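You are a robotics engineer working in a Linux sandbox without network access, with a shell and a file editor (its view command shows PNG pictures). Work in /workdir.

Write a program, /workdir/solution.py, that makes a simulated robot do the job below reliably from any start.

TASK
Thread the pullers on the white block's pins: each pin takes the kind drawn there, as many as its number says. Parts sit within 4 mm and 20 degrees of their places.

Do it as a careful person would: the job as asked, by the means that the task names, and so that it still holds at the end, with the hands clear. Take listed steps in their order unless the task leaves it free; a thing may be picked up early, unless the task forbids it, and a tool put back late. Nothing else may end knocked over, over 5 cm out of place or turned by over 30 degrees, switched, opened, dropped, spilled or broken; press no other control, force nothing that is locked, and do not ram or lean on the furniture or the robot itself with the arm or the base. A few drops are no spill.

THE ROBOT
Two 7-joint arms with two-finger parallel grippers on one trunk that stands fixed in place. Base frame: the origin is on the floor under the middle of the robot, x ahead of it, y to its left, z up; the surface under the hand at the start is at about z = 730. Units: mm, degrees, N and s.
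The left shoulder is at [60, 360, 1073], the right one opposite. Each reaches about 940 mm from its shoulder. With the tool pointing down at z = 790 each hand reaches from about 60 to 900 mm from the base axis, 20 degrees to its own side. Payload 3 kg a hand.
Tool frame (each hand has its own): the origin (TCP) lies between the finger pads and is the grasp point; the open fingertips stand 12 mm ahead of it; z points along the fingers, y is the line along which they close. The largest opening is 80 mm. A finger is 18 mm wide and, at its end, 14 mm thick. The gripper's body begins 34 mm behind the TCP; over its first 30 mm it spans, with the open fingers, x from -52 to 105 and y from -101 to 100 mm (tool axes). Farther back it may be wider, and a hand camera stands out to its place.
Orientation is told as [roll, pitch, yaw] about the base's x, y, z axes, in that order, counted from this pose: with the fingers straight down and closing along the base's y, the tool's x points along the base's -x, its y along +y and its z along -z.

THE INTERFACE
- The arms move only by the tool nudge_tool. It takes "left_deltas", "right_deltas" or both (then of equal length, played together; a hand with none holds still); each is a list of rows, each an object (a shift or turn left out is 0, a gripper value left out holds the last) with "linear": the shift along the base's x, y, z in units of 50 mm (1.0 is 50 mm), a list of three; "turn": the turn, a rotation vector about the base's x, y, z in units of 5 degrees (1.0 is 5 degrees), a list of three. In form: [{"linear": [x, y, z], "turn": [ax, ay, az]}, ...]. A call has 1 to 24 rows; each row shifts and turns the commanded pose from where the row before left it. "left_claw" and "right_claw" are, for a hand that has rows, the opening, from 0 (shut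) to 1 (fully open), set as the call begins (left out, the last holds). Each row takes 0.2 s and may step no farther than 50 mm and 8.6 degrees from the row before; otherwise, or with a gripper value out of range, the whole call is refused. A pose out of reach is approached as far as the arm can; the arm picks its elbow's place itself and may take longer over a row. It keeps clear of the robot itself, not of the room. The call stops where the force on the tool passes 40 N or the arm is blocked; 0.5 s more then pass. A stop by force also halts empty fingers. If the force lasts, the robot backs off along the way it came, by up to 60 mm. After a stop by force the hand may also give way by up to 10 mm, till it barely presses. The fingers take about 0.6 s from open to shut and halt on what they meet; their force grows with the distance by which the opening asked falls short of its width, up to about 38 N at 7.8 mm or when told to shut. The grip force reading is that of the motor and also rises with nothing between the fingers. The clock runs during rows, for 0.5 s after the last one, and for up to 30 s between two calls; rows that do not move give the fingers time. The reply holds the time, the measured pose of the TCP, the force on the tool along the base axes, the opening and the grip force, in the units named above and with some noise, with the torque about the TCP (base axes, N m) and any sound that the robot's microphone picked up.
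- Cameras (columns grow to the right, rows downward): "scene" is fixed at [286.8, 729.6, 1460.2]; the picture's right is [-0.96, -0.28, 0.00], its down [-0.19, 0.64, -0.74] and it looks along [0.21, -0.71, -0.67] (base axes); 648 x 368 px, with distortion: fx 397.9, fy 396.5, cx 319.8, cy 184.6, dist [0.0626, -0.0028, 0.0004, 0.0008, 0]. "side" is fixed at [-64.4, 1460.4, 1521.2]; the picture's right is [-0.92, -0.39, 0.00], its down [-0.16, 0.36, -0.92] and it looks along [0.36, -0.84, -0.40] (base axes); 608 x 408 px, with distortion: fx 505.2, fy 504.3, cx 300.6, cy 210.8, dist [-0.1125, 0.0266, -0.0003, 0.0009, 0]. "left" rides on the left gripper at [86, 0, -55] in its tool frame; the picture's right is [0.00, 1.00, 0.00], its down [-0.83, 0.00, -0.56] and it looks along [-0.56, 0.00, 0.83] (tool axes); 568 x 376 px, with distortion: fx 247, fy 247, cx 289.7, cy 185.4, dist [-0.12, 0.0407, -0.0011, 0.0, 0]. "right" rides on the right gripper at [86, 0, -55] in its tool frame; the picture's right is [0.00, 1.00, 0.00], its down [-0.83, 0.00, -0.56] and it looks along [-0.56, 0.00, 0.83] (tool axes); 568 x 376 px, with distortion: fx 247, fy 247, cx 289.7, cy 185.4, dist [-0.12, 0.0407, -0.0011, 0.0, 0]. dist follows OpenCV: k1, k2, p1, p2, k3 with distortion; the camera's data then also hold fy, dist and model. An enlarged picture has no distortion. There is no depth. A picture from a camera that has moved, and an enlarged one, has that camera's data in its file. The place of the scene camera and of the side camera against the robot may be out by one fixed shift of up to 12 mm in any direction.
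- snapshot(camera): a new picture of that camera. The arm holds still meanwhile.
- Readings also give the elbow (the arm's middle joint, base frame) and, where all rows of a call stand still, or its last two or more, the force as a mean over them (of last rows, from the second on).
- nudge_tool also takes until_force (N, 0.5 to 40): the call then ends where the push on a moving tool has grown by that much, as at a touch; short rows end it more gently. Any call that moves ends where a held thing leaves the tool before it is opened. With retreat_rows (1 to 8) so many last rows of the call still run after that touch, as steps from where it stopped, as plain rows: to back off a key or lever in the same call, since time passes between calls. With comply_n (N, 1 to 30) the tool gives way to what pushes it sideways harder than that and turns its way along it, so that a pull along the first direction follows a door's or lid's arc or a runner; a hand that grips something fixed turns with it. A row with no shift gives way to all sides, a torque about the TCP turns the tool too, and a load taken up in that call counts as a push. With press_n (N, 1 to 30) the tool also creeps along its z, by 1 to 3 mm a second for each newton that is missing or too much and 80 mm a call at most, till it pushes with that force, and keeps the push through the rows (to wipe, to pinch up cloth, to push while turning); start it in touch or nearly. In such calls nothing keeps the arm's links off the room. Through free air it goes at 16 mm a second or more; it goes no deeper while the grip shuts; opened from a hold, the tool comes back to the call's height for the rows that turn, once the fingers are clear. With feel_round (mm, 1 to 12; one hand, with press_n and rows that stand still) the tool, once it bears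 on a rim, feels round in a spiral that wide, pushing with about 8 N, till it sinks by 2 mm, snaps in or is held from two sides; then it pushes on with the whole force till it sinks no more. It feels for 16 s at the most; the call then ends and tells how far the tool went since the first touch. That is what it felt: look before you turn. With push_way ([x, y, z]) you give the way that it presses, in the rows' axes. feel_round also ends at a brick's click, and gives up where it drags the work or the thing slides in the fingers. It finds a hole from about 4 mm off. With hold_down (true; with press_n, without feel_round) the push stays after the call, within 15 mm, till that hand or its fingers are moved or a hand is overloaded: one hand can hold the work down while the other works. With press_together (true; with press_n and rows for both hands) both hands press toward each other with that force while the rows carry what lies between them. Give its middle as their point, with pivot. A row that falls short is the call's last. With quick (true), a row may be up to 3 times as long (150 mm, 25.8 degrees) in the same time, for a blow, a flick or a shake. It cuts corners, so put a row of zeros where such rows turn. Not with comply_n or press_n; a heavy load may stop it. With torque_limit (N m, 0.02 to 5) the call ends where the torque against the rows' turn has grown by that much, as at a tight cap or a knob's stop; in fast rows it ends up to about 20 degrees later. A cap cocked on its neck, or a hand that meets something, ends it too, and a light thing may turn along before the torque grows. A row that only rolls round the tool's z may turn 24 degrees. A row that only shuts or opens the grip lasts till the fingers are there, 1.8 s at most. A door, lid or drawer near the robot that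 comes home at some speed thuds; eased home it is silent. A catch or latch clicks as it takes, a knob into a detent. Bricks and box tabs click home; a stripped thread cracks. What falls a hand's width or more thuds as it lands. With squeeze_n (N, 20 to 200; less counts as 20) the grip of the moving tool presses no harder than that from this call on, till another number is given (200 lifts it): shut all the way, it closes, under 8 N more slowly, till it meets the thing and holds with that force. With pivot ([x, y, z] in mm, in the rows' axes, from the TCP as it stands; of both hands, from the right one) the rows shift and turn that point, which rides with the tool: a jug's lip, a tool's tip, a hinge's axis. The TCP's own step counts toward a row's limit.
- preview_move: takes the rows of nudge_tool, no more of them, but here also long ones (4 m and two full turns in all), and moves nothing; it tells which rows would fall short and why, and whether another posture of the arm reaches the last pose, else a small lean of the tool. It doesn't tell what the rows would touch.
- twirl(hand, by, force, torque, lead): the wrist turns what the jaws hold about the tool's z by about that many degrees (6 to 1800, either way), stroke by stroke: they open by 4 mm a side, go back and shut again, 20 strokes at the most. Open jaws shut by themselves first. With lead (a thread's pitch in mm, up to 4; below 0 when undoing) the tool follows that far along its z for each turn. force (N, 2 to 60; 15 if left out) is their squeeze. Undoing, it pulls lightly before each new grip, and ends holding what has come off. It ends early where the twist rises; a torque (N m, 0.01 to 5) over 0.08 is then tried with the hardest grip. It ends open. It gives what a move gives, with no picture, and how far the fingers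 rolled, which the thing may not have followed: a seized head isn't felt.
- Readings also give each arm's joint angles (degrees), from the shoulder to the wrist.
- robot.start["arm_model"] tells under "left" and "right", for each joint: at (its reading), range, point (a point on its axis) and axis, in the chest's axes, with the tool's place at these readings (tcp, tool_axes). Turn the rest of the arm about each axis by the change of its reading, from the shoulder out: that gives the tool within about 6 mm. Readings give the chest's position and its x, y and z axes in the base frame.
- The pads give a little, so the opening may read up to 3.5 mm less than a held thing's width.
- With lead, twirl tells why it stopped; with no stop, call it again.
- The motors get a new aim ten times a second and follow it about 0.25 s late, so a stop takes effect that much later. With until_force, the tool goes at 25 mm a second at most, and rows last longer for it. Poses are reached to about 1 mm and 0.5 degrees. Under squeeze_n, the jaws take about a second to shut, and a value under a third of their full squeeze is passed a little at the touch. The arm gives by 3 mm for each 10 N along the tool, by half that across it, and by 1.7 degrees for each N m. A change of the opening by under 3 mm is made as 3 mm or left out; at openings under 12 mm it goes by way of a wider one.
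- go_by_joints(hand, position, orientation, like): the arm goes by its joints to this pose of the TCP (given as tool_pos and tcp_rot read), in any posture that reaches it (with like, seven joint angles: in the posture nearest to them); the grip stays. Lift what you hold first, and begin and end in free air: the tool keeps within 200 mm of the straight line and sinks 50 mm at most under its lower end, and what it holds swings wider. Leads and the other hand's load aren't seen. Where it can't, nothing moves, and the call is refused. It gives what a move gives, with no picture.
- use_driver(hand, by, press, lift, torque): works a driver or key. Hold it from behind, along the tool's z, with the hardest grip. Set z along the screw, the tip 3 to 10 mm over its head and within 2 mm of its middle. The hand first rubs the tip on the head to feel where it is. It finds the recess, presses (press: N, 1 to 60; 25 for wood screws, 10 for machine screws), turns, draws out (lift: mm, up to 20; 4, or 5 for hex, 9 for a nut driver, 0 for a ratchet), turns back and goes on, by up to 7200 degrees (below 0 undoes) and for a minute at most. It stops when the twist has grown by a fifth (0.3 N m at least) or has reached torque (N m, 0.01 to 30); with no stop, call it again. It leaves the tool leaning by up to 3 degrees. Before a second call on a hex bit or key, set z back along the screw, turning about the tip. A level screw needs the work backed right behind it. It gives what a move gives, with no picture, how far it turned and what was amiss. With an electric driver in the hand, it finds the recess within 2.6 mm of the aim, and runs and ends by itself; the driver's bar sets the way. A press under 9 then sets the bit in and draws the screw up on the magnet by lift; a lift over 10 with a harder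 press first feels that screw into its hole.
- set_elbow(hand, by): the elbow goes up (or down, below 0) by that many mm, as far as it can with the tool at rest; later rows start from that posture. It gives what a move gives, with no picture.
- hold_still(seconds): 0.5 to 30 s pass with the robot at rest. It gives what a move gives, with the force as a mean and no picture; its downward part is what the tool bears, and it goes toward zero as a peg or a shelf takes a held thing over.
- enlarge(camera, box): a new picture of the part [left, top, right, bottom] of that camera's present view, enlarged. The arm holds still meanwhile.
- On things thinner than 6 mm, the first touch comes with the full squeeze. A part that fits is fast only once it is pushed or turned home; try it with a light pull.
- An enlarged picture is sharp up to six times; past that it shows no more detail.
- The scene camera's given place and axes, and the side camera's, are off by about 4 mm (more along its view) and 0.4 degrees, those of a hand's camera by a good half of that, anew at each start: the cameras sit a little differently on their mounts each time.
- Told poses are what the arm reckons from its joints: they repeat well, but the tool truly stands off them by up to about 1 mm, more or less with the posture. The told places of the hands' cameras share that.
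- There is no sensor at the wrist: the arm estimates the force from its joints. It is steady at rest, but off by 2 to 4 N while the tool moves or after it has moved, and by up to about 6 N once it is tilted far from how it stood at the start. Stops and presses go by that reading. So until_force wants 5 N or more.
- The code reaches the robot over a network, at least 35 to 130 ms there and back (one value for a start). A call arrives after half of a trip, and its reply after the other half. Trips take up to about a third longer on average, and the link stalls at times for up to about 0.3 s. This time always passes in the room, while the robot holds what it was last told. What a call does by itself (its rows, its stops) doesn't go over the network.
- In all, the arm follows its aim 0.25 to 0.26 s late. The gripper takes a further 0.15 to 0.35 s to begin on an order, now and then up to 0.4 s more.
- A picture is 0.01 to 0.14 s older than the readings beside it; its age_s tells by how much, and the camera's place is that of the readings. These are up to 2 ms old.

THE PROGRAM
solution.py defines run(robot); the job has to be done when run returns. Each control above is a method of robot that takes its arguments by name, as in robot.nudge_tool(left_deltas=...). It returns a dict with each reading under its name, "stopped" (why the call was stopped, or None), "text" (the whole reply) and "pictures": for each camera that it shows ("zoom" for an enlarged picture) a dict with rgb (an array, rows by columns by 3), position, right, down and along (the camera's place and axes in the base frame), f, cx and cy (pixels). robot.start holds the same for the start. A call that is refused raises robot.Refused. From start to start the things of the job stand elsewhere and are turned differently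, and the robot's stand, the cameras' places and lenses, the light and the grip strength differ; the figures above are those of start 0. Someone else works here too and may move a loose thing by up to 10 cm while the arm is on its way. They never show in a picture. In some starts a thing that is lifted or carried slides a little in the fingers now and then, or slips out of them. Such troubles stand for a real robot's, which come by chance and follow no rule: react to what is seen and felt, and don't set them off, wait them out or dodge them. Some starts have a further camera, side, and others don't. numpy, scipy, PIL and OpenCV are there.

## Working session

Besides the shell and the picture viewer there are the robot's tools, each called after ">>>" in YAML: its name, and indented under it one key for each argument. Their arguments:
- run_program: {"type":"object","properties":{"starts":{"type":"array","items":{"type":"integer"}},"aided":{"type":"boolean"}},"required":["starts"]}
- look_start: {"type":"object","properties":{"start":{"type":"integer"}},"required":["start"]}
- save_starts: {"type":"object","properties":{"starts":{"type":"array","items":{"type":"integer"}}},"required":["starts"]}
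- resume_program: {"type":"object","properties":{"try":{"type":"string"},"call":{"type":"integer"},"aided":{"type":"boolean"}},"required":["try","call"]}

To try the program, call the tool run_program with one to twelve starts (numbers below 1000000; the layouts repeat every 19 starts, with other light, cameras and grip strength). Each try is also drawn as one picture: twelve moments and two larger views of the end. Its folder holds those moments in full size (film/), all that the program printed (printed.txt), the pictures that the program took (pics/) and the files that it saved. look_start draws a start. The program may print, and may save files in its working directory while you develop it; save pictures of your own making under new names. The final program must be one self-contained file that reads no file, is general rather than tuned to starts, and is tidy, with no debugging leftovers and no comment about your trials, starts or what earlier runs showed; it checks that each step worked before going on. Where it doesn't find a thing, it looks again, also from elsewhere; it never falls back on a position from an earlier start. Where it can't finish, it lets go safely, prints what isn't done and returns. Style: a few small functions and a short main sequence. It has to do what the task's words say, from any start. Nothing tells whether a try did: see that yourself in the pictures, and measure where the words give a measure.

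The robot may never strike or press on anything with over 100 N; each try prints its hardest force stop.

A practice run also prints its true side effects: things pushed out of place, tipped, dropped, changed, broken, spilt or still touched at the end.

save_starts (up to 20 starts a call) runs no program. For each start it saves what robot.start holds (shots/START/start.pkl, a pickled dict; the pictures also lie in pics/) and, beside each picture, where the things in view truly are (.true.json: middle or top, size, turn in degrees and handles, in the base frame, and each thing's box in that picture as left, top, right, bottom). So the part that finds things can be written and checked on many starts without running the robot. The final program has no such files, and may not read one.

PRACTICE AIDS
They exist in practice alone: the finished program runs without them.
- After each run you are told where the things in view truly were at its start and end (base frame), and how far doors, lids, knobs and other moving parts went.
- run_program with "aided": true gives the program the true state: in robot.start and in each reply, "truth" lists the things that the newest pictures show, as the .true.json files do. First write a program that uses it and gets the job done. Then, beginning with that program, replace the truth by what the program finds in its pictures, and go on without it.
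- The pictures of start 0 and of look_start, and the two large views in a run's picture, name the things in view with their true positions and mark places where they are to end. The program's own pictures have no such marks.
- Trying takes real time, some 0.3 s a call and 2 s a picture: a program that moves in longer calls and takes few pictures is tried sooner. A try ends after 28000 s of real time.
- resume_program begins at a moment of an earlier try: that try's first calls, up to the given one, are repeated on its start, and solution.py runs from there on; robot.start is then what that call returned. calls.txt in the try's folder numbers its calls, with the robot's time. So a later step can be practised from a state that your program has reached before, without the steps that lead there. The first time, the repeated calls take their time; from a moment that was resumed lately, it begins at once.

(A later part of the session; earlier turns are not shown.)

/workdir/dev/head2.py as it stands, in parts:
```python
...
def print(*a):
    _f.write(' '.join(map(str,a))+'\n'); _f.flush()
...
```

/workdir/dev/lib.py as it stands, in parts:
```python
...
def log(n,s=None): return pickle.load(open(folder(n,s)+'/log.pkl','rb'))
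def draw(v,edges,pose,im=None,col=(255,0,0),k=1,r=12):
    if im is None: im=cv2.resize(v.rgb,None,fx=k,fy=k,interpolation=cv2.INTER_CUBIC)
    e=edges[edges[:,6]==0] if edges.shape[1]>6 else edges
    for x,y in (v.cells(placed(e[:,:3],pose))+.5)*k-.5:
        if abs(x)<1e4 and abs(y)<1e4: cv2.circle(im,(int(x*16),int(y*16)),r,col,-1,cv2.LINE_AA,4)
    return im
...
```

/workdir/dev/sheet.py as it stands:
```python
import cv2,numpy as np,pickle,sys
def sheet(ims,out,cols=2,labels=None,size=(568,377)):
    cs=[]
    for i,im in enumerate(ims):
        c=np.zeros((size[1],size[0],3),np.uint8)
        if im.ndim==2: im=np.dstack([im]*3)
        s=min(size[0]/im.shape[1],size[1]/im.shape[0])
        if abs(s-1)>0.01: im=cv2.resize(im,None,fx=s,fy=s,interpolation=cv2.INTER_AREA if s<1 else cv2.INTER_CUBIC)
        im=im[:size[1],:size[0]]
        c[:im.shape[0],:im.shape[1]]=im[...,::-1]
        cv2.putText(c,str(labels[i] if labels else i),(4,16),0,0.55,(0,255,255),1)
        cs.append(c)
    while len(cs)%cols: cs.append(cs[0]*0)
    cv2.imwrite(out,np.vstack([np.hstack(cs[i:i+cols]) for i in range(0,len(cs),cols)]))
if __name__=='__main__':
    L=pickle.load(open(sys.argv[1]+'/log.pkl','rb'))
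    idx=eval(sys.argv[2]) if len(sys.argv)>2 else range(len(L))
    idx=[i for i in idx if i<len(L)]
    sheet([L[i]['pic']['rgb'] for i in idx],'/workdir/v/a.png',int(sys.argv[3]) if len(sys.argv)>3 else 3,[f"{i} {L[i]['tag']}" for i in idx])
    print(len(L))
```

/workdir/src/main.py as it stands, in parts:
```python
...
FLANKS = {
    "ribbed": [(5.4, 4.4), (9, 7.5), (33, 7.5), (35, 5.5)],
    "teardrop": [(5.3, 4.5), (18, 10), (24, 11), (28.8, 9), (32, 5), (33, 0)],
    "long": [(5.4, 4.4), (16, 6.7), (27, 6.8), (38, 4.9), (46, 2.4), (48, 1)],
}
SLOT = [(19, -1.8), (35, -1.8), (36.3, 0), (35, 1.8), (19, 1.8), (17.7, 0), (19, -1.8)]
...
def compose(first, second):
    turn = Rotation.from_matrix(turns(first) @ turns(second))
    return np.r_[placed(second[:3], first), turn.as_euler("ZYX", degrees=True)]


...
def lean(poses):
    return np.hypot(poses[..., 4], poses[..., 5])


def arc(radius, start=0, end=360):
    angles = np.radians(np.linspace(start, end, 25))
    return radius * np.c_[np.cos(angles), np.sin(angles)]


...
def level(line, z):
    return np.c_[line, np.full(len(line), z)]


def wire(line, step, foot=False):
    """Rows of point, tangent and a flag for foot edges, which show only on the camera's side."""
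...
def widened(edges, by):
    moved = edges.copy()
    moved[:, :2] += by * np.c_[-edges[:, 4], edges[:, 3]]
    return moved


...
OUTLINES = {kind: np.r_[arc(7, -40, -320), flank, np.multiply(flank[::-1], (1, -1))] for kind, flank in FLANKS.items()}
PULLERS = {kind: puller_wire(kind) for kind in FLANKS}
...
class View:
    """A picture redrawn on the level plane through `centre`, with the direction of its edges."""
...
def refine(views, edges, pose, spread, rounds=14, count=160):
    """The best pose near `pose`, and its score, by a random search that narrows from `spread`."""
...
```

```bash
cd /workdir; grep -v "found\| pin " runs/010_start0/out.txt | cut -c1-260 | sed -n 1,95p
```

```text
   6    8.8   #0 block None [640.7 -75.6 0.0 -0.0 0.0 0.0] score 0.61 card [839.5 -91.3 0.0 1.8 0.0 0.0] card_score 0.47
  16   22.9 calibrated right 33 9 [-0.6 -0.7 -0.0] [1.1 -4.5 4.3] 0.07 [641.2 -37.1]
  28   45.3 calibrated left 33 9 [-0.2 -1.0 2.6] [-2.3 -3.7 0.4] 0.11 [640.3 -37.1]
  33   60.0   #1 pins None [640.0 -75.1 0.0 0.2 0.0 0.0]
  63  106.1 board [605.8 -74.8 0.0 0.2 0.0 0.0] [-34.2 0.3 0.0 -0.1 0.0 0.0] 0.07
  63  106.1 FETCH ribbed [742.1 -475.1 745.6] try 1 right
  70  123.9   #3 inspect ribbed [757.4 -473.1 741.3 184.5 0.6 3.2] score 0.76 floor 743.00
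  70  123.9    NO GRASP
  70  123.9 FETCH ribbed [743.5 -474.0 745.5] try 2 right
  74  127.7   #4 inspect ribbed [758.0 -473.3 740.4 184.1 2.2 2.8] score 0.63 floor 743.00
  74  127.7    NO GRASP
  74  127.7 FETCH ribbed [743.9 -474.2 742.3] try 3 right
  78  131.2   #5 inspect ribbed [756.6 -473.9 742.8 184.7 -1.3 2.4] score 0.73 floor 743.00
  78  131.2    NO GRASP
  78  131.2 FETCH ribbed [682.4 -397.8 744.2] try 1 right
  82  136.2   #6 inspect ribbed [680.7 -385.4 742.7 272.6 -0.3 -3.3] score 0.72 floor 743.00
  82  136.2    grasp right [681.7 -401.4 755.0 92.6 0.0 0.0] 15.00 23.00 3.05 direct
  84  138.7   #7 hover ribbed [680.9 -385.1 743.0 272.9 0.0 0.0] score 0.79 by [-0.1 0.4 0.3]
  87  143.9    touched [0.5 0.3 0.5 0.3 -0.1 -0.1] [-0.6, -0.8, -0.6]
  89  147.6    shut 13.80 15.00 37.90 [-0.5 0.8 1.3 0.3 -0.1 -0.1]
  90  147.6   #8 held0 ribbed [15.2 -0.5 -13.3 -180.0 -0.1 -0.1] hand [681.1 -400.3 756.3 92.9 -0.1 -0.1] name right
  93  151.0   #9 digit None [582.3 -151.5 784.0 -90.0 0.0 0.0] marks [(array([1.2, 0.9, 0. ]), 0.99)]
  94  151.0   #10 held ribbed [14.2 -0.8 -13.3 178.5 -0.1 -0.1] score 0.60 prior [15.2 -0.5 -13.3 -180.0 -0.1 -0.1] hand [583.3 -95.7 847.8 90.0 0.1 -0.1] name right free [-0.1 0.5 -0.3 1.1 -0.1 -0.7] free_score 0.66
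 100  158.4    threading [-0.7 0.7 0.2 -0.3 -0.1 0.3] [-0.5, 0.2, -1.3] stopped in row 7 (right hand): the force on the tool changed by as much as was asked; the commanded pose now lies on the row's line, as far along as the tool got
 101  158.4   #11 down ribbed [14.2 -0.8 -13.3 178.5 -0.1 -0.1] hand [582.4 -164.1 797.5 91.2 -0.1 0.3] name right
 105  163.3   #12 stack ribbed [582.3 -151.5 784.0 -90.0 0.0 0.0] count 1 fits [([1.0, 2.0, 2.3], 0.53), ([3.4, -1.5, 1.3], 0.52), ([1.4, -5.4, 9.4], 0.31), ([-0.6, 1.1, 14.7], 0.16)]
 105  163.3 FETCH ribbed [425.3 -321.1 732.6] try 1 right
 111  180.2   #13 inspect ribbed [424.2 -306.5 729.1 279.8 -1.1 -2.0] score 0.76 floor 730.00
 111  180.2    grasp right [423.7 -320.5 742.0 -2.0 0.0 0.0] 42.33 50.33 36.09 INDIRECT
 113  182.3   #14 hover ribbed [424.3 -306.4 730.0 279.8 0.0 0.0] score 0.72 by [0.0 -0.1 -0.2]
 116  187.7    touched [0.2 -0.7 0.6 -0.1 -0.1 0.2] [-0.8, 0.1, -0.4]
 118  190.6    shut 40.60 42.33 38.00 [0.1 -0.6 1.6 0.3 -0.1 0.2]
 119  190.6   #15 held0 ribbed [-0.1 14.7 -13.7 -78.5 -0.2 -0.1] hand [423.9 -321.2 743.6 -1.7 -0.1 0.2] name right
 119  190.6    set down [603.9 -410.3 756.6 -11.5 -0.1 0.2] [606.7 -395.8 743.0 -90.0 0.0 0.0]
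 126  201.1 FETCH ribbed [606.7 -409.8 745.5] try 2 right
 130  204.2   #16 inspect ribbed [606.6 -396.1 744.0 270.5 -0.0 -3.3] score 0.69 floor 743.00
 130  204.2    grasp right [606.8 -412.0 755.0 90.4 0.0 0.0] 15.00 23.00 3.40 direct
 132  207.8   #17 hover ribbed [606.5 -395.9 743.0 270.6 0.0 0.0] score 0.78 by [-0.2 0.0 0.3]
 136  213.5    touched [0.5 -0.2 0.5 -0.5 -0.2 0.1] [0.6, -0.1, 0.1]
 138  216.5    shut 13.80 15.00 37.80 [0.2 -0.4 1.5 -0.5 -0.2 0.1]
 139  216.5   #18 held0 ribbed [16.3 0.3 -13.6 -179.3 -0.2 0.1] hand [606.8 -412.3 756.5 89.9 -0.2 0.1] name right
 142  219.8   #19 digit None [582.3 -151.5 784.0 -90.0 0.0 0.0] marks [(array([1.1, 1.1, 0. ]), 0.99)]
 143  219.8   #20 held ribbed [16.8 -0.4 -13.6 -179.9 -0.2 0.1] score 0.68 prior [16.3 0.3 -13.6 -179.3 -0.2 0.1] hand [584.3 -95.4 847.1 89.6 -0.3 0.1] name right free [-0.0 4.5 -2.6 0.9 2.5 -0.3] free_score 0.74
 149  227.1    threading [0.3 0.2 -0.3 0.2 0.1 0.0] [-1.0, 0.4, -0.2] stopped in row 7 (right hand): the force on the tool changed by as much as was asked; the commanded pose now lies on the row's line, as far along as the tool got
 150  227.1   #21 down ribbed [16.8 -0.4 -13.6 -179.9 -0.2 0.1] hand [583.3 -167.0 802.3 90.1 0.1 0.0] name right
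 154  231.5   #22 stack ribbed [582.3 -151.5 784.0 -90.0 0.0 0.0] count 2 fits [([-0.0, 4.1, -0.4], 0.57), ([1.8, 0.5, 1.2], 0.52), ([3.7, -3.2, 1.5], 0.47), ([5.4, 3.7, 2.3], 0.3)]
 154  231.5 FETCH ribbed [768.3 -110.1 741.3] try 1 right
 158  235.9   #23 inspect ribbed [767.0 -123.3 735.9 85.1 -1.6 0.3] score 0.76 floor 739.00
 158  235.9    grasp right [767.3 -109.2 752.0 355.3 0.0 0.0] 41.98 49.98 32.40 INDIRECT
 160  240.6   #24 hover ribbed [766.1 -123.5 739.0 85.4 0.0 0.0] score 0.49 by [-1.0 -0.3 0.2]
 165  247.8    touched [0.5 0.4 -0.3 -360.4 -0.3 -0.2] [-0.6, 0.3, -0.3]
 167  250.8    shut 40.80 41.98 38.20 [0.5 0.2 0.7 -360.4 -0.4 -0.2]
 168  250.8   #25 held0 ribbed [0.5 -14.2 -13.8 90.5 -0.2 0.4] hand [766.8 -109.3 752.7 -5.1 -0.4 -0.2] name right
 168  250.8    set down [594.3 170.4 756.7 59.5 -0.4 -0.2] [606.8 163.7 743.0 150.0 0.0 0.0]
 175  262.8 FETCH ribbed [749.4 149.8 744.0] try 1 left
 181  273.0   #26 inspect ribbed [743.0 162.0 743.1 294.7 1.4 -2.7] score 0.64 floor 743.00
 181  273.0    NO GRASP
 181  273.0 FETCH ribbed [749.1 149.3 745.5] try 2 left
 185  277.3   #27 inspect ribbed [743.5 162.0 739.9 294.5 -1.4 1.9] score 0.62 floor 743.00
 185  277.3    NO GRASP
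 185  277.3 FETCH ribbed [749.1 149.2 745.5] try 3 left
 189  282.3   #28 inspect ribbed [742.9 161.9 740.2 295.1 -0.7 -3.7] score 0.62 floor 743.00
 189  282.3    NO GRASP
 189  282.3 FETCH ribbed [594.7 170.7 745.5] try 2 left
 193  287.1   #29 inspect ribbed [607.6 165.0 741.7 149.6 -0.7 -2.3] score 0.68 floor 743.00
 193  287.1    grasp left [593.8 172.9 755.0 149.6 0.0 0.0] 15.00 23.00 1.63 direct
 195  291.2   #30 hover ribbed [606.9 165.5 743.0 149.9 0.0 0.0] score 0.70 by [-0.7 0.7 0.3]
 199  297.0    touched [-0.1 -0.8 0.0 -360.3 -0.1 -0.1] [1.9, -0.9, 0.3]
 201  300.0    shut 13.80 15.00 37.70 [-0.3 -0.3 1.3 -360.3 -0.1 -0.1]
 202  300.0   #31 held0 ribbed [-16.2 -0.4 -13.3 0.6 0.1 0.1] hand [592.8 173.3 756.3 -210.7 -0.1 -0.1] name left
 205  305.0   #32 digit None [582.0 31.9 784.0 -89.8 0.0 0.0] marks [(array([0.4, 1.5, 0. ]), 1.01)]
 206  305.0   #33 held ribbed [-16.2 0.2 -13.3 0.1 0.1 0.1] score 0.58 prior [-16.2 -0.4 -13.3 0.6 0.1 0.1] hand [581.6 17.0 847.8 -90.6 0.1 0.0] name left free [-0.3 -2.3 -2.1 0.1 2.6 -0.2] free_score 0.68
 210  310.8    threading [0.3 0.3 -0.1 -0.2 0.0 0.0] [0.4, 0.1, 1.2] stopped in row 8 (left hand): the force on the tool changed by as much as was asked; the commanded pose now lies on the row's line, as far along as the tool got
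 211  310.8   #34 down ribbed [-16.2 0.2 -13.3 0.1 0.1 0.1] hand [582.5 17.5 797.2 -90.1 0.0 0.0] name left
 215  315.6   #35 stack ribbed [582.0 31.9 784.0 -89.8 0.0 0.0] count 1 fits [([1.0, 1.1, -0.4], 0.45), ([2.5, 2.8, 2.7], 0.4), ([4.5, 5.6, 2.4], 0.37), ([4.5, -3.5, 14.7], 0.13)]
 215  315.6 FETCH ribbed [796.3 180.5 732.3] try 1 left
 220  322.2   #36 inspect ribbed [791.7 166.9 728.8 72.6 -0.1 0.5] score 0.67 floor 730.00
 220  322.2    grasp left [798.7 179.4 742.0 342.6 0.0 0.0] 41.98 49.98 34.14 INDIRECT
 223  327.4   #37 hover ribbed [792.0 167.7 730.0 72.5 0.0 0.0] score 0.65 by [0.3 0.8 -0.1]
 228  334.6    touched [-0.0 0.7 0.3 -359.9 -0.1 0.0] [0.8, 0.3, 1.4]
 230  337.5    shut 40.80 41.98 37.90 [-0.2 0.7 1.2 -359.9 -0.2 0.0]
 231  337.5   #38 held0 ribbed [-2.6 -14.6 -13.2 89.8 0.0 0.2] hand [798.8 180.9 743.2 -17.3 -0.2 0.0] name left
 231  337.5    set down [684.1 182.1 756.2 -29.8 -0.2 0.0] [674.6 170.7 743.0 60.0 0.0 0.0]
 238  348.1 FETCH ribbed [681.6 182.9 745.5] try 2 left
 243  351.9   #39 inspect ribbed [675.4 171.1 741.4 60.5 -0.1 1.3] score 0.69 floor 743.00
 243  351.9    grasp left [683.4 185.0 755.0 60.3 0.0 0.0] 15.00 23.00 1.48 direct
 245  355.7   #40 hover ribbed [675.0 171.7 743.0 60.3 0.0 0.0] score 0.70 by [-0.5 0.7 -0.0]
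 249  361.8    touched [-0.3 0.2 0.2 -0.2 -0.1 0.0] [-0.3, -0.7, 0.4]
 251  364.7    shut 13.80 15.00 37.90 [-0.4 0.3 1.2 -0.2 0.1 0.2]
 252  364.7   #41 held0 ribbed [-16.1 -0.6 -13.2 0.2 -0.1 -0.2] hand [682.5 186.0 756.2 60.1 0.1 0.2] name left
 255  370.8   #42 digit None [582.0 31.9 784.0 -89.8 0.0 0.0] marks [(array([0.9, 1.3, 0. ]), 1.01)]
 256  370.8   #43 held ribbed [-16.0 0.9 -13.2 0.6 -0.1 -0.2] score 0.64 prior [-16.1 -0.6 -13.2 0.2 -0.1 -0.2] hand [581.2 18.6 847.9 -89.9 0.2 0.2] name left free [-0.3 -2.8 -2.9 -0.0 1.9 -0.6] free_score 0.68
 260  376.2    threading [0.6 0.2 -0.3 -0.1 0.1 -0.2] [-2.1, 1.9, 5.2] None
 261  376.2   #44 down ribbed [-16.0 0.9 -13.2 0.6 -0.1 -0.2] hand [582.4 17.4 801.9 -90.6 0.1 -0.2] name left
 266  382.2   #45 stack ribbed [582.0 31.9 784.0 -89.8 0.0 0.0] count 2 fits [([-0.8, -0.1, -0.3], 0.45), ([1.0, 2.2, -0.8], 0.44), ([3.0, 4.7, 0.8], 0.38), ([5.4, -1.0, -1.5], 0.18)]
```

View /workdir/runs/010_start0/film.png

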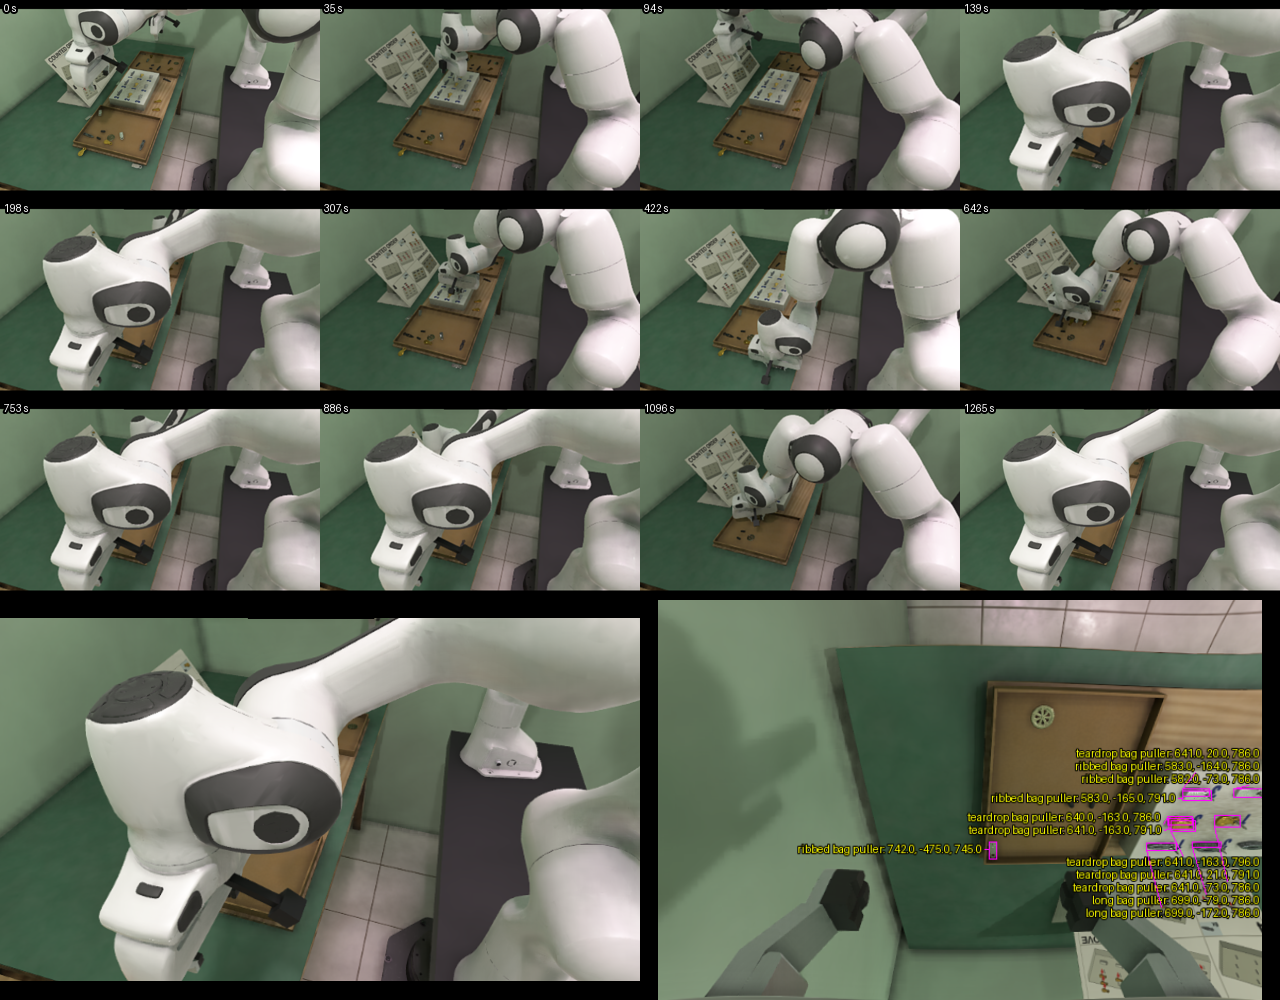

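```bash
cd /workdir && ls -la --time-style=full-iso solution.py runs/010_start0/ | cut -c30-; du -sh runs/010_start0; df -h /workdir | tail -1; grep -n "BLOCK\|FAILED\|missing\|!\|END\|NO GRASP" runs/010_start0/out.txt | cut -c1-250 | grep -v "NO GRASP"; grep "threading" runs/010_start0/out.txt | cut -c1-90; grep " held " runs/010_start0/out.txt | sed 's/hand .* name//' | cut -c14-200; cat runs/010_start0/printed.txt
```

```text
9 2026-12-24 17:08:41.777804448 +0000 solution.py



  4096 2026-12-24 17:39:44.429938426 +0000 .
  4096 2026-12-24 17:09:14.309871537 +0000 ..
 21310 1970-01-01 00:00:00.000000000 +0000 calls.txt
  4096 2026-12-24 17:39:44.353938423 +0000 film
347668 1970-01-01 00:00:00.000000000 +0000 film.png
766551 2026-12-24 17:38:50.529936456 +0000 log.pkl
 39543 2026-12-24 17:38:46.841936321 +0000 out.txt
 20480 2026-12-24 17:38:46.796405361 +0000 pics
     0 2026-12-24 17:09:14.850264947 +0000 printed.txt
 52209 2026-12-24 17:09:14.316977549 +0000 solution.py
023185 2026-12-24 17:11:05.613831115 +0000 table.pkl
258M	runs/010_start0
/dev/vda        252G  2.5G   79G   3% /
311: 701  912.1     ! nudge_tool stopped in row 8 (right hand): the force on the tool passed its limit at 40 N (the readings are from after the stop); the commanded pose is now the measured one
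406: 916 1188.3   #191 missing ribbed [456.5 330.9 743.0 15.4 16.5 -46.9]
408: 926 1200.0     ! nudge_tool right hand out of reach, approached as far as the arm can: row 6 (row 6: the arm is stretched; short by 4.0 mm and 4.0 degrees)
412: 957 1250.3 END [(2, 3), (3, 3), (1, 1), (1, 2), (3, 3), (1, 1), (3, 3), (2, 2), (2, 2)]
 100  158.4    threading [-0.7 0.7 0.2 -0.3 -0.1 0.3] [-0.5, 0.2, -1.3] stopped in row 7 (
 149  227.1    threading [0.3 0.2 -0.3 0.2 0.1 0.0] [-1.0, 0.4, -0.2] stopped in row 7 (ri
 210  310.8    threading [0.3 0.3 -0.1 -0.2 0.0 0.0] [0.4, 0.1, 1.2] stopped in row 8 (lef
 260  376.2    threading [0.6 0.2 -0.3 -0.1 0.1 -0.2] [-2.1, 1.9, 5.2] None
 285  404.8    threading [0.6 0.4 -0.4 -0.0 0.0 -0.1] [1.5, 0.5, 1.7] stopped in row 7 (le
 358  489.9    threading [0.4 0.3 -0.1 0.1 0.1 -0.1] [-0.8, -1.9, 1.6] stopped in row 7 (l
 515  685.9    threading [0.5 0.5 0.0 -0.2 -0.2 -0.1] [-0.2, 0.7, 1.5] stopped in row 7 (l
 549  727.5    threading [-0.3 0.1 0.0 0.0 -0.1 -0.1] [-1.2, -0.3, -0.2] stopped in row 7 
 576  759.5    threading [0.6 0.5 0.3 0.1 -0.1 0.1] [-0.7, -1.2, 1.8] None
 601  786.5    threading [0.1 0.2 -0.5 -0.6 -0.4 0.3] [0.0, 0.2, 1.2] None
 629  824.7    threading [0.3 -0.3 -0.1 -0.3 0.1 0.0] [-1.8, 0.1, 2.4] None
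 657  862.8    threading [0.0 0.7 -0.1 0.1 0.1 -0.1] [-1.5, 0.2, 2.0] None
 684  892.1    threading [-0.3 -0.1 -0.1 -0.0 0.0 0.0] [-1.2, 0.1, 3.4] None
 714  927.4    threading [0.6 -0.7 0.2 -0.2 0.1 0.0] [-1.3, 0.0, -0.7] stopped in row 7 (r
 741  965.4    threading [-0.2 -0.4 -0.0 0.3 0.1 -0.2] [1.5, -0.4, 4.6] None
 775 1004.5    threading [0.6 -0.7 -0.4 -0.1 0.0 -0.3] [-0.8, 2.6, 4.5] None
 826 1065.8    threading [0.1 -0.5 -0.5 -0.1 0.1 0.3] [-0.2, 1.3, 5.8] None
 877 1121.8    threading [0.1 -1.1 -0.1 0.0 0.2 0.2] [-1.0, -0.3, 4.2] None
 #10 held ribbed [14.2 -0.8 -13.3 178.5 -0.1 -0.1] score 0.60 prior [15.2 -0.5 -13.3 -180.0 -0.1 -0.1]  right free [-0.1 0.5 -0.3 1.1 -0.1 -0.7] free_score 0.66
 #20 held ribbed [16.8 -0.4 -13.6 -179.9 -0.2 0.1] score 0.68 prior [16.3 0.3 -13.6 -179.3 -0.2 0.1]  right free [-0.0 4.5 -2.6 0.9 2.5 -0.3] free_score 0.74
 #33 held ribbed [-16.2 0.2 -13.3 0.1 0.1 0.1] score 0.58 prior [-16.2 -0.4 -13.3 0.6 0.1 0.1]  left free [-0.3 -2.3 -2.1 0.1 2.6 -0.2] free_score 0.68
 #43 held ribbed [-16.0 0.9 -13.2 0.6 -0.1 -0.2] score 0.64 prior [-16.1 -0.6 -13.2 0.2 -0.1 -0.2]  left free [-0.3 -2.8 -2.9 -0.0 1.9 -0.6] free_score 0.68
 #50 held ribbed [-15.4 0.3 -13.5 0.0 -0.1 0.2] score 0.65 prior [-15.5 0.3 -13.5 0.5 -0.1 0.2]  left free [0.1 -3.0 -2.6 0.3 -1.4 -0.2] free_score 0.76
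 #60 held ribbed [-17.0 0.5 -13.2 0.8 -0.2 -0.0] score 0.55 prior [-16.1 -0.3 -13.2 0.0 -0.2 -0.0]  left free [-0.3 -3.6 -3.5 -0.5 2.0 -0.3] free_score 0.68
 #65 held ribbed [-17.1 -0.1 -13.6 0.6 0.3 -0.1] score 0.63 prior [-16.5 -0.3 -13.6 -0.4 0.3 -0.1]  left free [-0.1 -3.7 -3.7 -0.5 1.1 -0.7] free_score 0.68
 #81 held teardrop [-25.6 -0.3 -13.2 1.9 0.1 0.0] score 0.69 prior [-24.6 -0.5 -13.2 0.6 0.1 0.0]  left free [-0.0 -5.0 -4.8 -0.1 -3.7 -0.9] free_score 0.83
 #86 held teardrop [-25.0 0.1 -13.5 1.3 -0.2 -0.3] score 0.68 prior [-23.7 0.5 -13.5 1.7 -0.2 -0.3]  left free [-0.0 -5.2 -5.0 -0.3 -3.9 -0.9] free_score 0.83
 #91 held teardrop [-23.0 0.5 -13.4 0.3 0.1 -0.0] score 0.65 prior [-24.0 -0.6 -13.4 -0.8 0.1 -0.0]  left free [-0.2 -3.9 -4.4 0.4 -3.8 -1.0] free_score 0.81
 #96 held teardrop [-24.0 0.1 -13.5 2.1 -0.2 -0.1] score 0.71 prior [-24.5 -0.1 -13.5 0.2 -0.2 -0.1]  left free [0.1 -4.8 -4.7 -1.2 -3.3 1.1] free_score 0.82
 #104 held teardrop [25.0 -1.2 -13.6 178.9 0.0 0.3] score 0.66 prior [26.7 -0.2 -13.6 178.3 0.0 0.3]  right free [-0.1 2.9 -1.6 0.2 0.2 0.3] free_score 0.76
 #111 held teardrop [23.5 -1.1 -13.3 179.8 0.3 0.4] score 0.73 prior [24.8 -0.4 -13.3 -179.5 0.3 0.4]  right free [-0.1 2.2 -1.2 0.5 0.5 0.0] free_score 0.77
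 #118 held teardrop [22.8 -0.9 -12.7 -179.4 -0.2 -0.0] score 0.69 prior [22.6 -0.1 -12.7 -179.6 -0.2 -0.0]  right free [0.0 3.6 -2.0 -0.1 1.2 0.5] free_score 0.75
 #125 held long [21.5 -1.4 -13.5 180.0 0.1 0.2] score 0.63 prior [21.8 0.1 -13.5 179.5 0.1 0.2]  right free [0.2 5.5 -3.0 -0.4 3.1 0.8] free_score 0.68
 #132 held long [23.4 -1.1 -12.7 179.4 0.0 -0.0] score 0.62 prior [22.0 -0.7 -12.7 179.9 0.0 0.0]  right free [0.1 1.7 -0.7 -0.0 1.4 0.4] free_score 0.65
 #139 held long [21.8 -0.4 -13.8 -179.4 -0.2 0.3] score 0.64 prior [21.7 0.4 -13.8 -179.8 -0.2 0.3]  right free [0.2 3.6 -1.8 0.1 3.2 2.5] free_score 0.67
 #146 held long [19.9 -0.7 -13.3 -178.3 -0.0 0.1] score 0.64 prior [21.4 -0.5 -13.3 -179.9 -0.0 0.1]  right free [0.0 4.2 -2.3 -0.5 2.5 -0.1] free_score 0.69
 #153 held long [-21.7 0.4 -13.3 0.2 0.2 -0.2] score 0.64 prior [-21.9 -0.7 -13.3 0.5 0.2 -0.2]  left free [-0.1 -2.1 -1.9 0.3 -1.1 -0.5] free_score 0.69
 #162 held long [-21.2 0.8 -12.4 0.3 -0.5 -0.0] score 0.64 prior [-21.9 -0.8 -12.4 -0.4 -0.5 0.0]  left free [0.0 -2.2 -2.1 0.3 -1.1 0.1] free_score 0.70
 #175 held teardrop [-21.7 0.3 -13.3 -1.4 0.1 0.0] score 0.69 prior [-23.7 0.1 -13.3 0.3 0.1 0.0]  left free [0.0 -3.7 -3.4 -0.1 -2.9 0.6] free_score 0.81
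 #182 held teardrop [-23.4 0.7 -13.3 0.5 -0.0 0.1] score 0.65 prior [-23.5 -0.1 -13.3 0.4 -0.0 0.1]  left free [0.1 -5.2 -4.8 -1.3 -3.4 1.4] free_score 0.80
 #187 held teardrop [-23.4 -0.1 -13.3 2.0 -0.0 0.0] score 0.69 prior [-23.8 -0.3 -13.3 -0.8 0.0 0.0]  left free [0.1 -1.7 -1.6 -0.4 -1.3 0.2] free_score 0.76
```

```bash
cd /workdir && sed -n 304,316p runs/010_start0/out.txt | cut -c1-220; sed -n 696,704p runs/010_start0/calls.txt; ls runs/010_start0/pics | head -8; ls runs/010_start0/pics | tail -3; cat runs/010_start0/pics/$(ls runs/010_start0/pics | grep json | tail -1) | head -c 700; du -sh runs/010_start0/*; grep " digit " runs/010_start0/out.txt | cut -c14-150 | awk '{print $4,$5,$11,$12,$13,$14,$15,$16}' | tr '\n' ';'
```

```text
 684  892.1    threading [-0.3 -0.1 -0.1 -0.0 0.0 0.0] [-1.2, 0.1, 3.4] None
 685  892.1   #140 down long [21.8 -0.4 -13.8 -179.4 -0.2 0.3] hand [699.2 -80.5 802.7 89.7 0.0 0.0] name right
 690  898.2   #141 stack long [698.0 -59.5 784.0 -89.7 0.0 0.0] count 2 fits [([3.5, 4.1, 0.3], 0.68), ([1.6, 0.3, 0.4], 0.65), ([-1.3, -1.1, 2.2], 0.43), ([-1.5, 0.4, -1.0], 0.27)]
 690  898.2 FETCH long [498.0 -220.3 738.6] try 1 right
 694  902.1   #142 inspect long [518.6 -226.6 737.4 161.9 0.9 4.5] score 0.67 floor 739.00
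 694  902.1    grasp right [497.6 -219.5 752.0 342.1 0.0 0.0] 13.60 21.60 3.31 direct
 696  905.6   #143 hover long [518.5 -226.3 739.0 162.2 0.0 0.0] score 0.74 by [-0.0 0.0 0.1]
 701  912.1     ! nudge_tool stopped in row 8 (right hand): the force on the tool passed its limit at 40 N (the readings are from after the stop); the commanded pose is now the measured one
 701  912.1    touched [0.7 0.0 -0.7 -360.1 0.0 0.0] [-1.5, 1.5, -0.6]
 703  915.1    shut 12.20 13.60 37.80 [0.7 0.2 0.3 -360.0 0.0 0.1]
 704  915.1   #144 held0 long [21.4 -0.5 -13.3 -179.9 -0.0 0.1] hand [498.3 -219.3 752.3 -17.9 0.0 0.1] name right
 707  920.0   #145 digit None [698.0 -59.5 784.0 -89.7 0.0 0.0] marks [(array([1.9, 1.1, 0. ]), 1.01)]
 708  920.0   #146 held long [19.9 -0.7 -13.3 -178.3 -0.0 0.1] score 0.64 prior [21.4 -0.5 -13.3 -179.9 -0.0 0.1] hand [697.3 -3.6 847.7 89.9 -0.1 0.2] name right free [0.0 4.2 -2.3 -0.5 2.5 -0.1] free_score 0.69
696 905.7 s enlarge
697 906.5 s nudge_tool
698 907.3 s nudge_tool
699 908.0 s nudge_tool
700 910.0 s nudge_tool
701 912.1 s nudge_tool
702 912.8 s nudge_tool
703 915.1 s nudge_tool
704 915.2 s enlarge
000_left.json
000_left.png
000_right.json
000_right.png
000_scene.json
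000_scene.png
000_side.json
000_side.png
993_zoom.png
996_zoom.json
996_zoom.png
{"position": [428.9, -290.6, 1110.6], "right": [-0.0002, 1.0, 0.0072], "down": [0.9694, -0.0016, 0.2455], "along": [0.2455, 0.007, -0.9694], "f": 476.3, "cx": 291.9, "cy": 327.5, "age_s": 0.09}24K	runs/010_start0/calls.txt
2.6M	runs/010_start0/film
1.3M	runs/010_start0/film.png
171M	runs/010_start0/log.pkl
44K	runs/010_start0/out.txt
80M	runs/010_start0/pics
0	runs/010_start0/printed.txt
52K	runs/010_start0/solution.py
2.9M	runs/010_start0/table.pkl
[582.3 -151.5 [(array([1.2, 0.9, 0. ]), 0.99)] ;[582.3 -151.5 [(array([1.1, 1.1, 0. ]), 0.99)] ;[582.0 31.9 [(array([0.4, 1.5, 0. ]), 1.01)] ;[582.0 31.9 [(array([0.9, 1.3, 0. ]), 1.01)] ;[582.0 31.9 [(array([0.7, 1. , 0. ]), 1.01)];[582.0 -59.7 [(array([0.6, 1.1, 0. ]), 0.99)] ;[582.0 -59.7 [(array([-0.4, 0.7, 0. ]), 1.0)] ;[639.5 31.8 [(array([0.9, 0.9, 0. ]), 0.99)] ;[639.5 31.8 [(array([0.9, 1.6, 0. ]), 0.99)] ;[639.5 31.8 [(array([0.9, 0.5, 0. ]), 0.99)] ;[639.5 31.8 [(array([1.2, 0.9, 0. ]), 0.99)] ;[640.4 -151.5 [(array([0.8, 1.1, 0. ]), 1.0)] ;[640.4 -151.5 [(array([0.9, 0.9, 0. ]), 1.0)] ;[640.4 -151.5 [(array([1.5, 1. , 0. ]), 0.99)];[698.8 -151.2 [(array([1.2, 0.3, 0. ]), 1.05)] ;[698.0 -59.5 [(array([1.7, 0.8, 0. ]), 1.01)] ;[698.0 -59.5 [(array([2.1, 0.9, 0. ]), 1.01)] ;[698.0 -59.5 [(array([1.9, 1.1, 0. ]), 1.01)] ;[697.3 32.4 [(array([1.4, 0.6, 0. ]), 1.0)] ;[697.3 32.4 [(array([1.3, 0.3, 0. ]), 1.0)] ;[639.5 31.8 [(array([1.4, 1. , 0. ]), 0.99)];[639.9 -59.7 [(array([ 1.1, 0.4, -0. ]), 1.01)];[639.9 -59.7 [(array([ 0.7, 0.3, -0. ]), 1.01)];
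```

```bash
cd /workdir && cat > /tmp/a.py <<'E'
import sys,time; sys.path.insert(0,'/workdir/dev')
from lib import *
L=log(10)
idx=[3,26,191]+[i for i,e in enumerate(L) if e['tag']=='inspect' and lean(e['pose'])>8][:3]
ims=[];lab=[]
for i in idx:
    e=L[i]
    for a in e['views']:
        v=View(*a); ims.append(draw(v,PULLERS[e['kind']],e['pose'])); lab.append(f"{i} {e['pose'][2:].round()}")
ims.append(L[-1]['views'][0][0]['rgb']); lab.append('end')
sheet(ims,'v/a.png',4,lab,size=(380,380))
E
python3 /tmp/a.py
```

```text
(no output)
```

View /workdir/v/a.png

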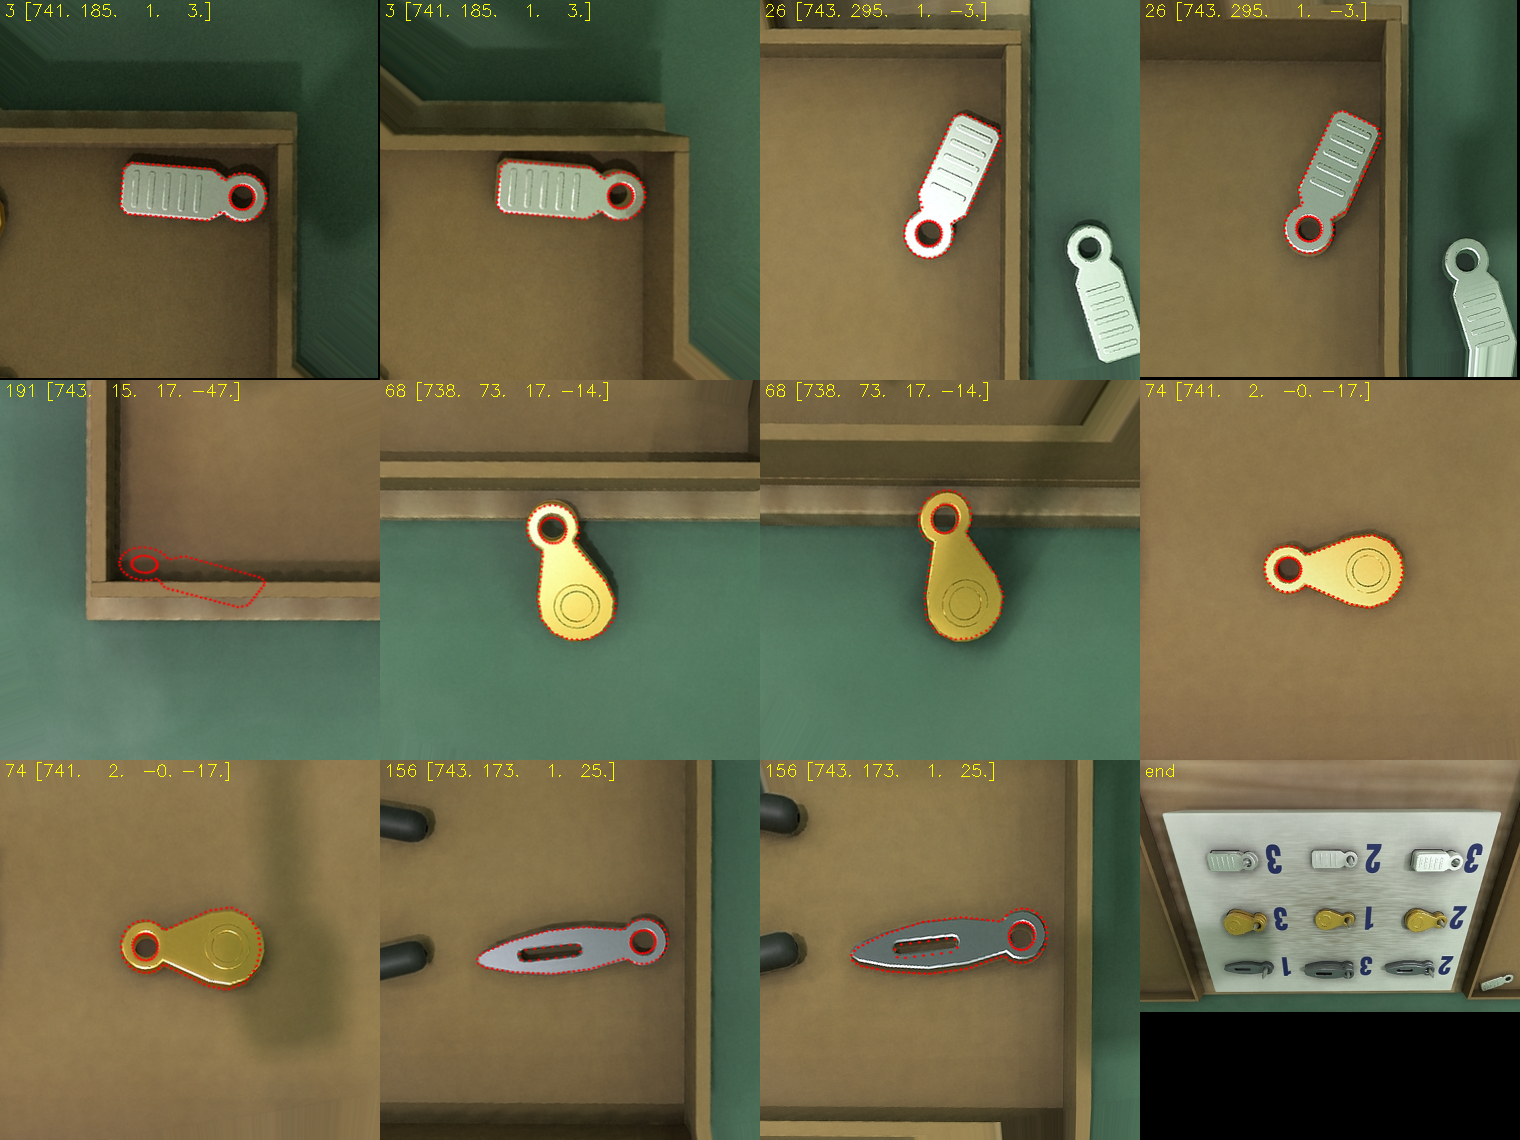

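```bash
cd /workdir && cat > /tmp/a.py <<'E'
import sys,time; sys.path.insert(0,'/workdir/dev')
from lib import *
L=log(10)
ims=[];lab=[]
for k in FLANKS:
    es=[e for e in L if e['tag']=='held' and e['kind']==k]
    for nm in('left','right'):
        e=[e for e in es if e['name']==nm][0]
        v=View(*e['views'][0]); p=compose(e['hand'],e['pose'])
        ims.append(draw(v,PULLERS[k],p,k=1,r=14)); lab.append(f'{k} {nm} {v.scale:.1f}')
sheet(ims,'v/a.png',3,lab,size=(520,520))
def model(kind,b,r,z,fb=0):
    o=OUTLINES[kind]
    parts=[widened(wire(level(o,z),1.5),-b),wire(level(arc(r),z),.8),widened(wire(level(o,.3),3,True),-fb),wire(level(arc(3.5),.3),2,True)]
    return np.concatenate(parts+[wire(level(SLOT,z),2.5)]*(kind=='long'))
V={k:[(View(*e['views'][0]),compose(e['hand'],e['pose'])) for e in L if e['tag']=='held' and e['kind']==k] for k in FLANKS}
H={k:[(View(*e['views'][0]),e['pose']) for e in L if e['tag']=='hover' and e['kind']==k and lean(e['pose'])==0][:6] for k in FLANKS}
print(np.linalg.norm(model('ribbed',1,3.5,5)[3,:2]))
for k in FLANKS:
  for b,r in((0,3.6),(.15,3.6),(.3,3.6),(.3,3.8),(.45,3.8),(.3,3.4)):
    m=model(k,b,r,4.9); out=[]
    for S in (V,H):
        R=[]
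        for v,p in S[k]:
            q,s=refine([v],m,p,(1,1,0,2,0,0)); f,fs=refine([v],m,q,(1,1,1,1,4,2),20)
            R.append((s,fs,(f-q)[2],lean(f)))
        out.append(np.mean(R,0))
    print(k,b,r,*out)
E
OMP_NUM_THREADS=1 python3 /tmp/a.py
```

```text
5.9707994
ribbed 0 3.6 [ 0.61  0.73 -3.7   2.27] [ 0.68  0.74 -1.68  1.06]
ribbed 0.15 3.6 [ 0.66  0.71 -1.92  1.49] [ 0.73  0.75 -0.39  1.12]
ribbed 0.3 3.6 [ 0.7   0.72 -1.16  1.14] [0.71 0.74 0.52 1.81]
ribbed 0.3 3.8 [ 0.69  0.71 -2.46  2.08] [ 0.67  0.72 -0.27  1.51]
ribbed 0.45 3.8 [ 0.68  0.69 -0.43  1.48] [0.68 0.7  0.49 1.3 ]
ribbed 0.3 3.4 [ 0.68  0.7  -0.92  1.27] [0.7  0.74 0.88 1.67]
teardrop 0 3.6 [ 0.67  0.78 -3.9   3.06] [ 0.74  0.78 -2.92  1.98]
teardrop 0.15 3.6 [ 0.69  0.79 -3.91  3.13] [ 0.77  0.77 -1.51  0.93]
teardrop 0.3 3.6 [ 0.69  0.78 -3.79  3.05] [ 0.74  0.76 -0.82  2.19]
teardrop 0.3 3.8 [ 0.69  0.78 -3.65  2.93] [ 0.72  0.73 -1.14  3.05]
teardrop 0.45 3.8 [ 0.7   0.76 -2.15  2.  ] [0.7  0.71 0.08 1.94]
teardrop 0.3 3.4 [ 0.68  0.75 -3.6   3.17] [ 0.73  0.75 -0.03  1.79]
long 0 3.6 [ 0.63  0.68 -2.71  3.05] [ 0.73  0.77 -2.51  2.27]
long 0.15 3.6 [ 0.65  0.67 -2.59  3.48] [ 0.77  0.77 -0.69  1.29]
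long 0.3 3.6 [ 0.65  0.66 -2.    2.76] [ 0.76  0.76 -0.09  1.39]
long 0.3 3.8 [ 0.62  0.66 -1.86  2.9 ] [0.72 0.74 0.26 1.83]
long 0.45 3.8 [ 0.62  0.65 -0.77  2.38] [0.7  0.71 1.05 2.66]
long 0.3 3.4 [ 0.65  0.66 -1.53  3.19] [0.74 0.74 0.97 1.37]
```

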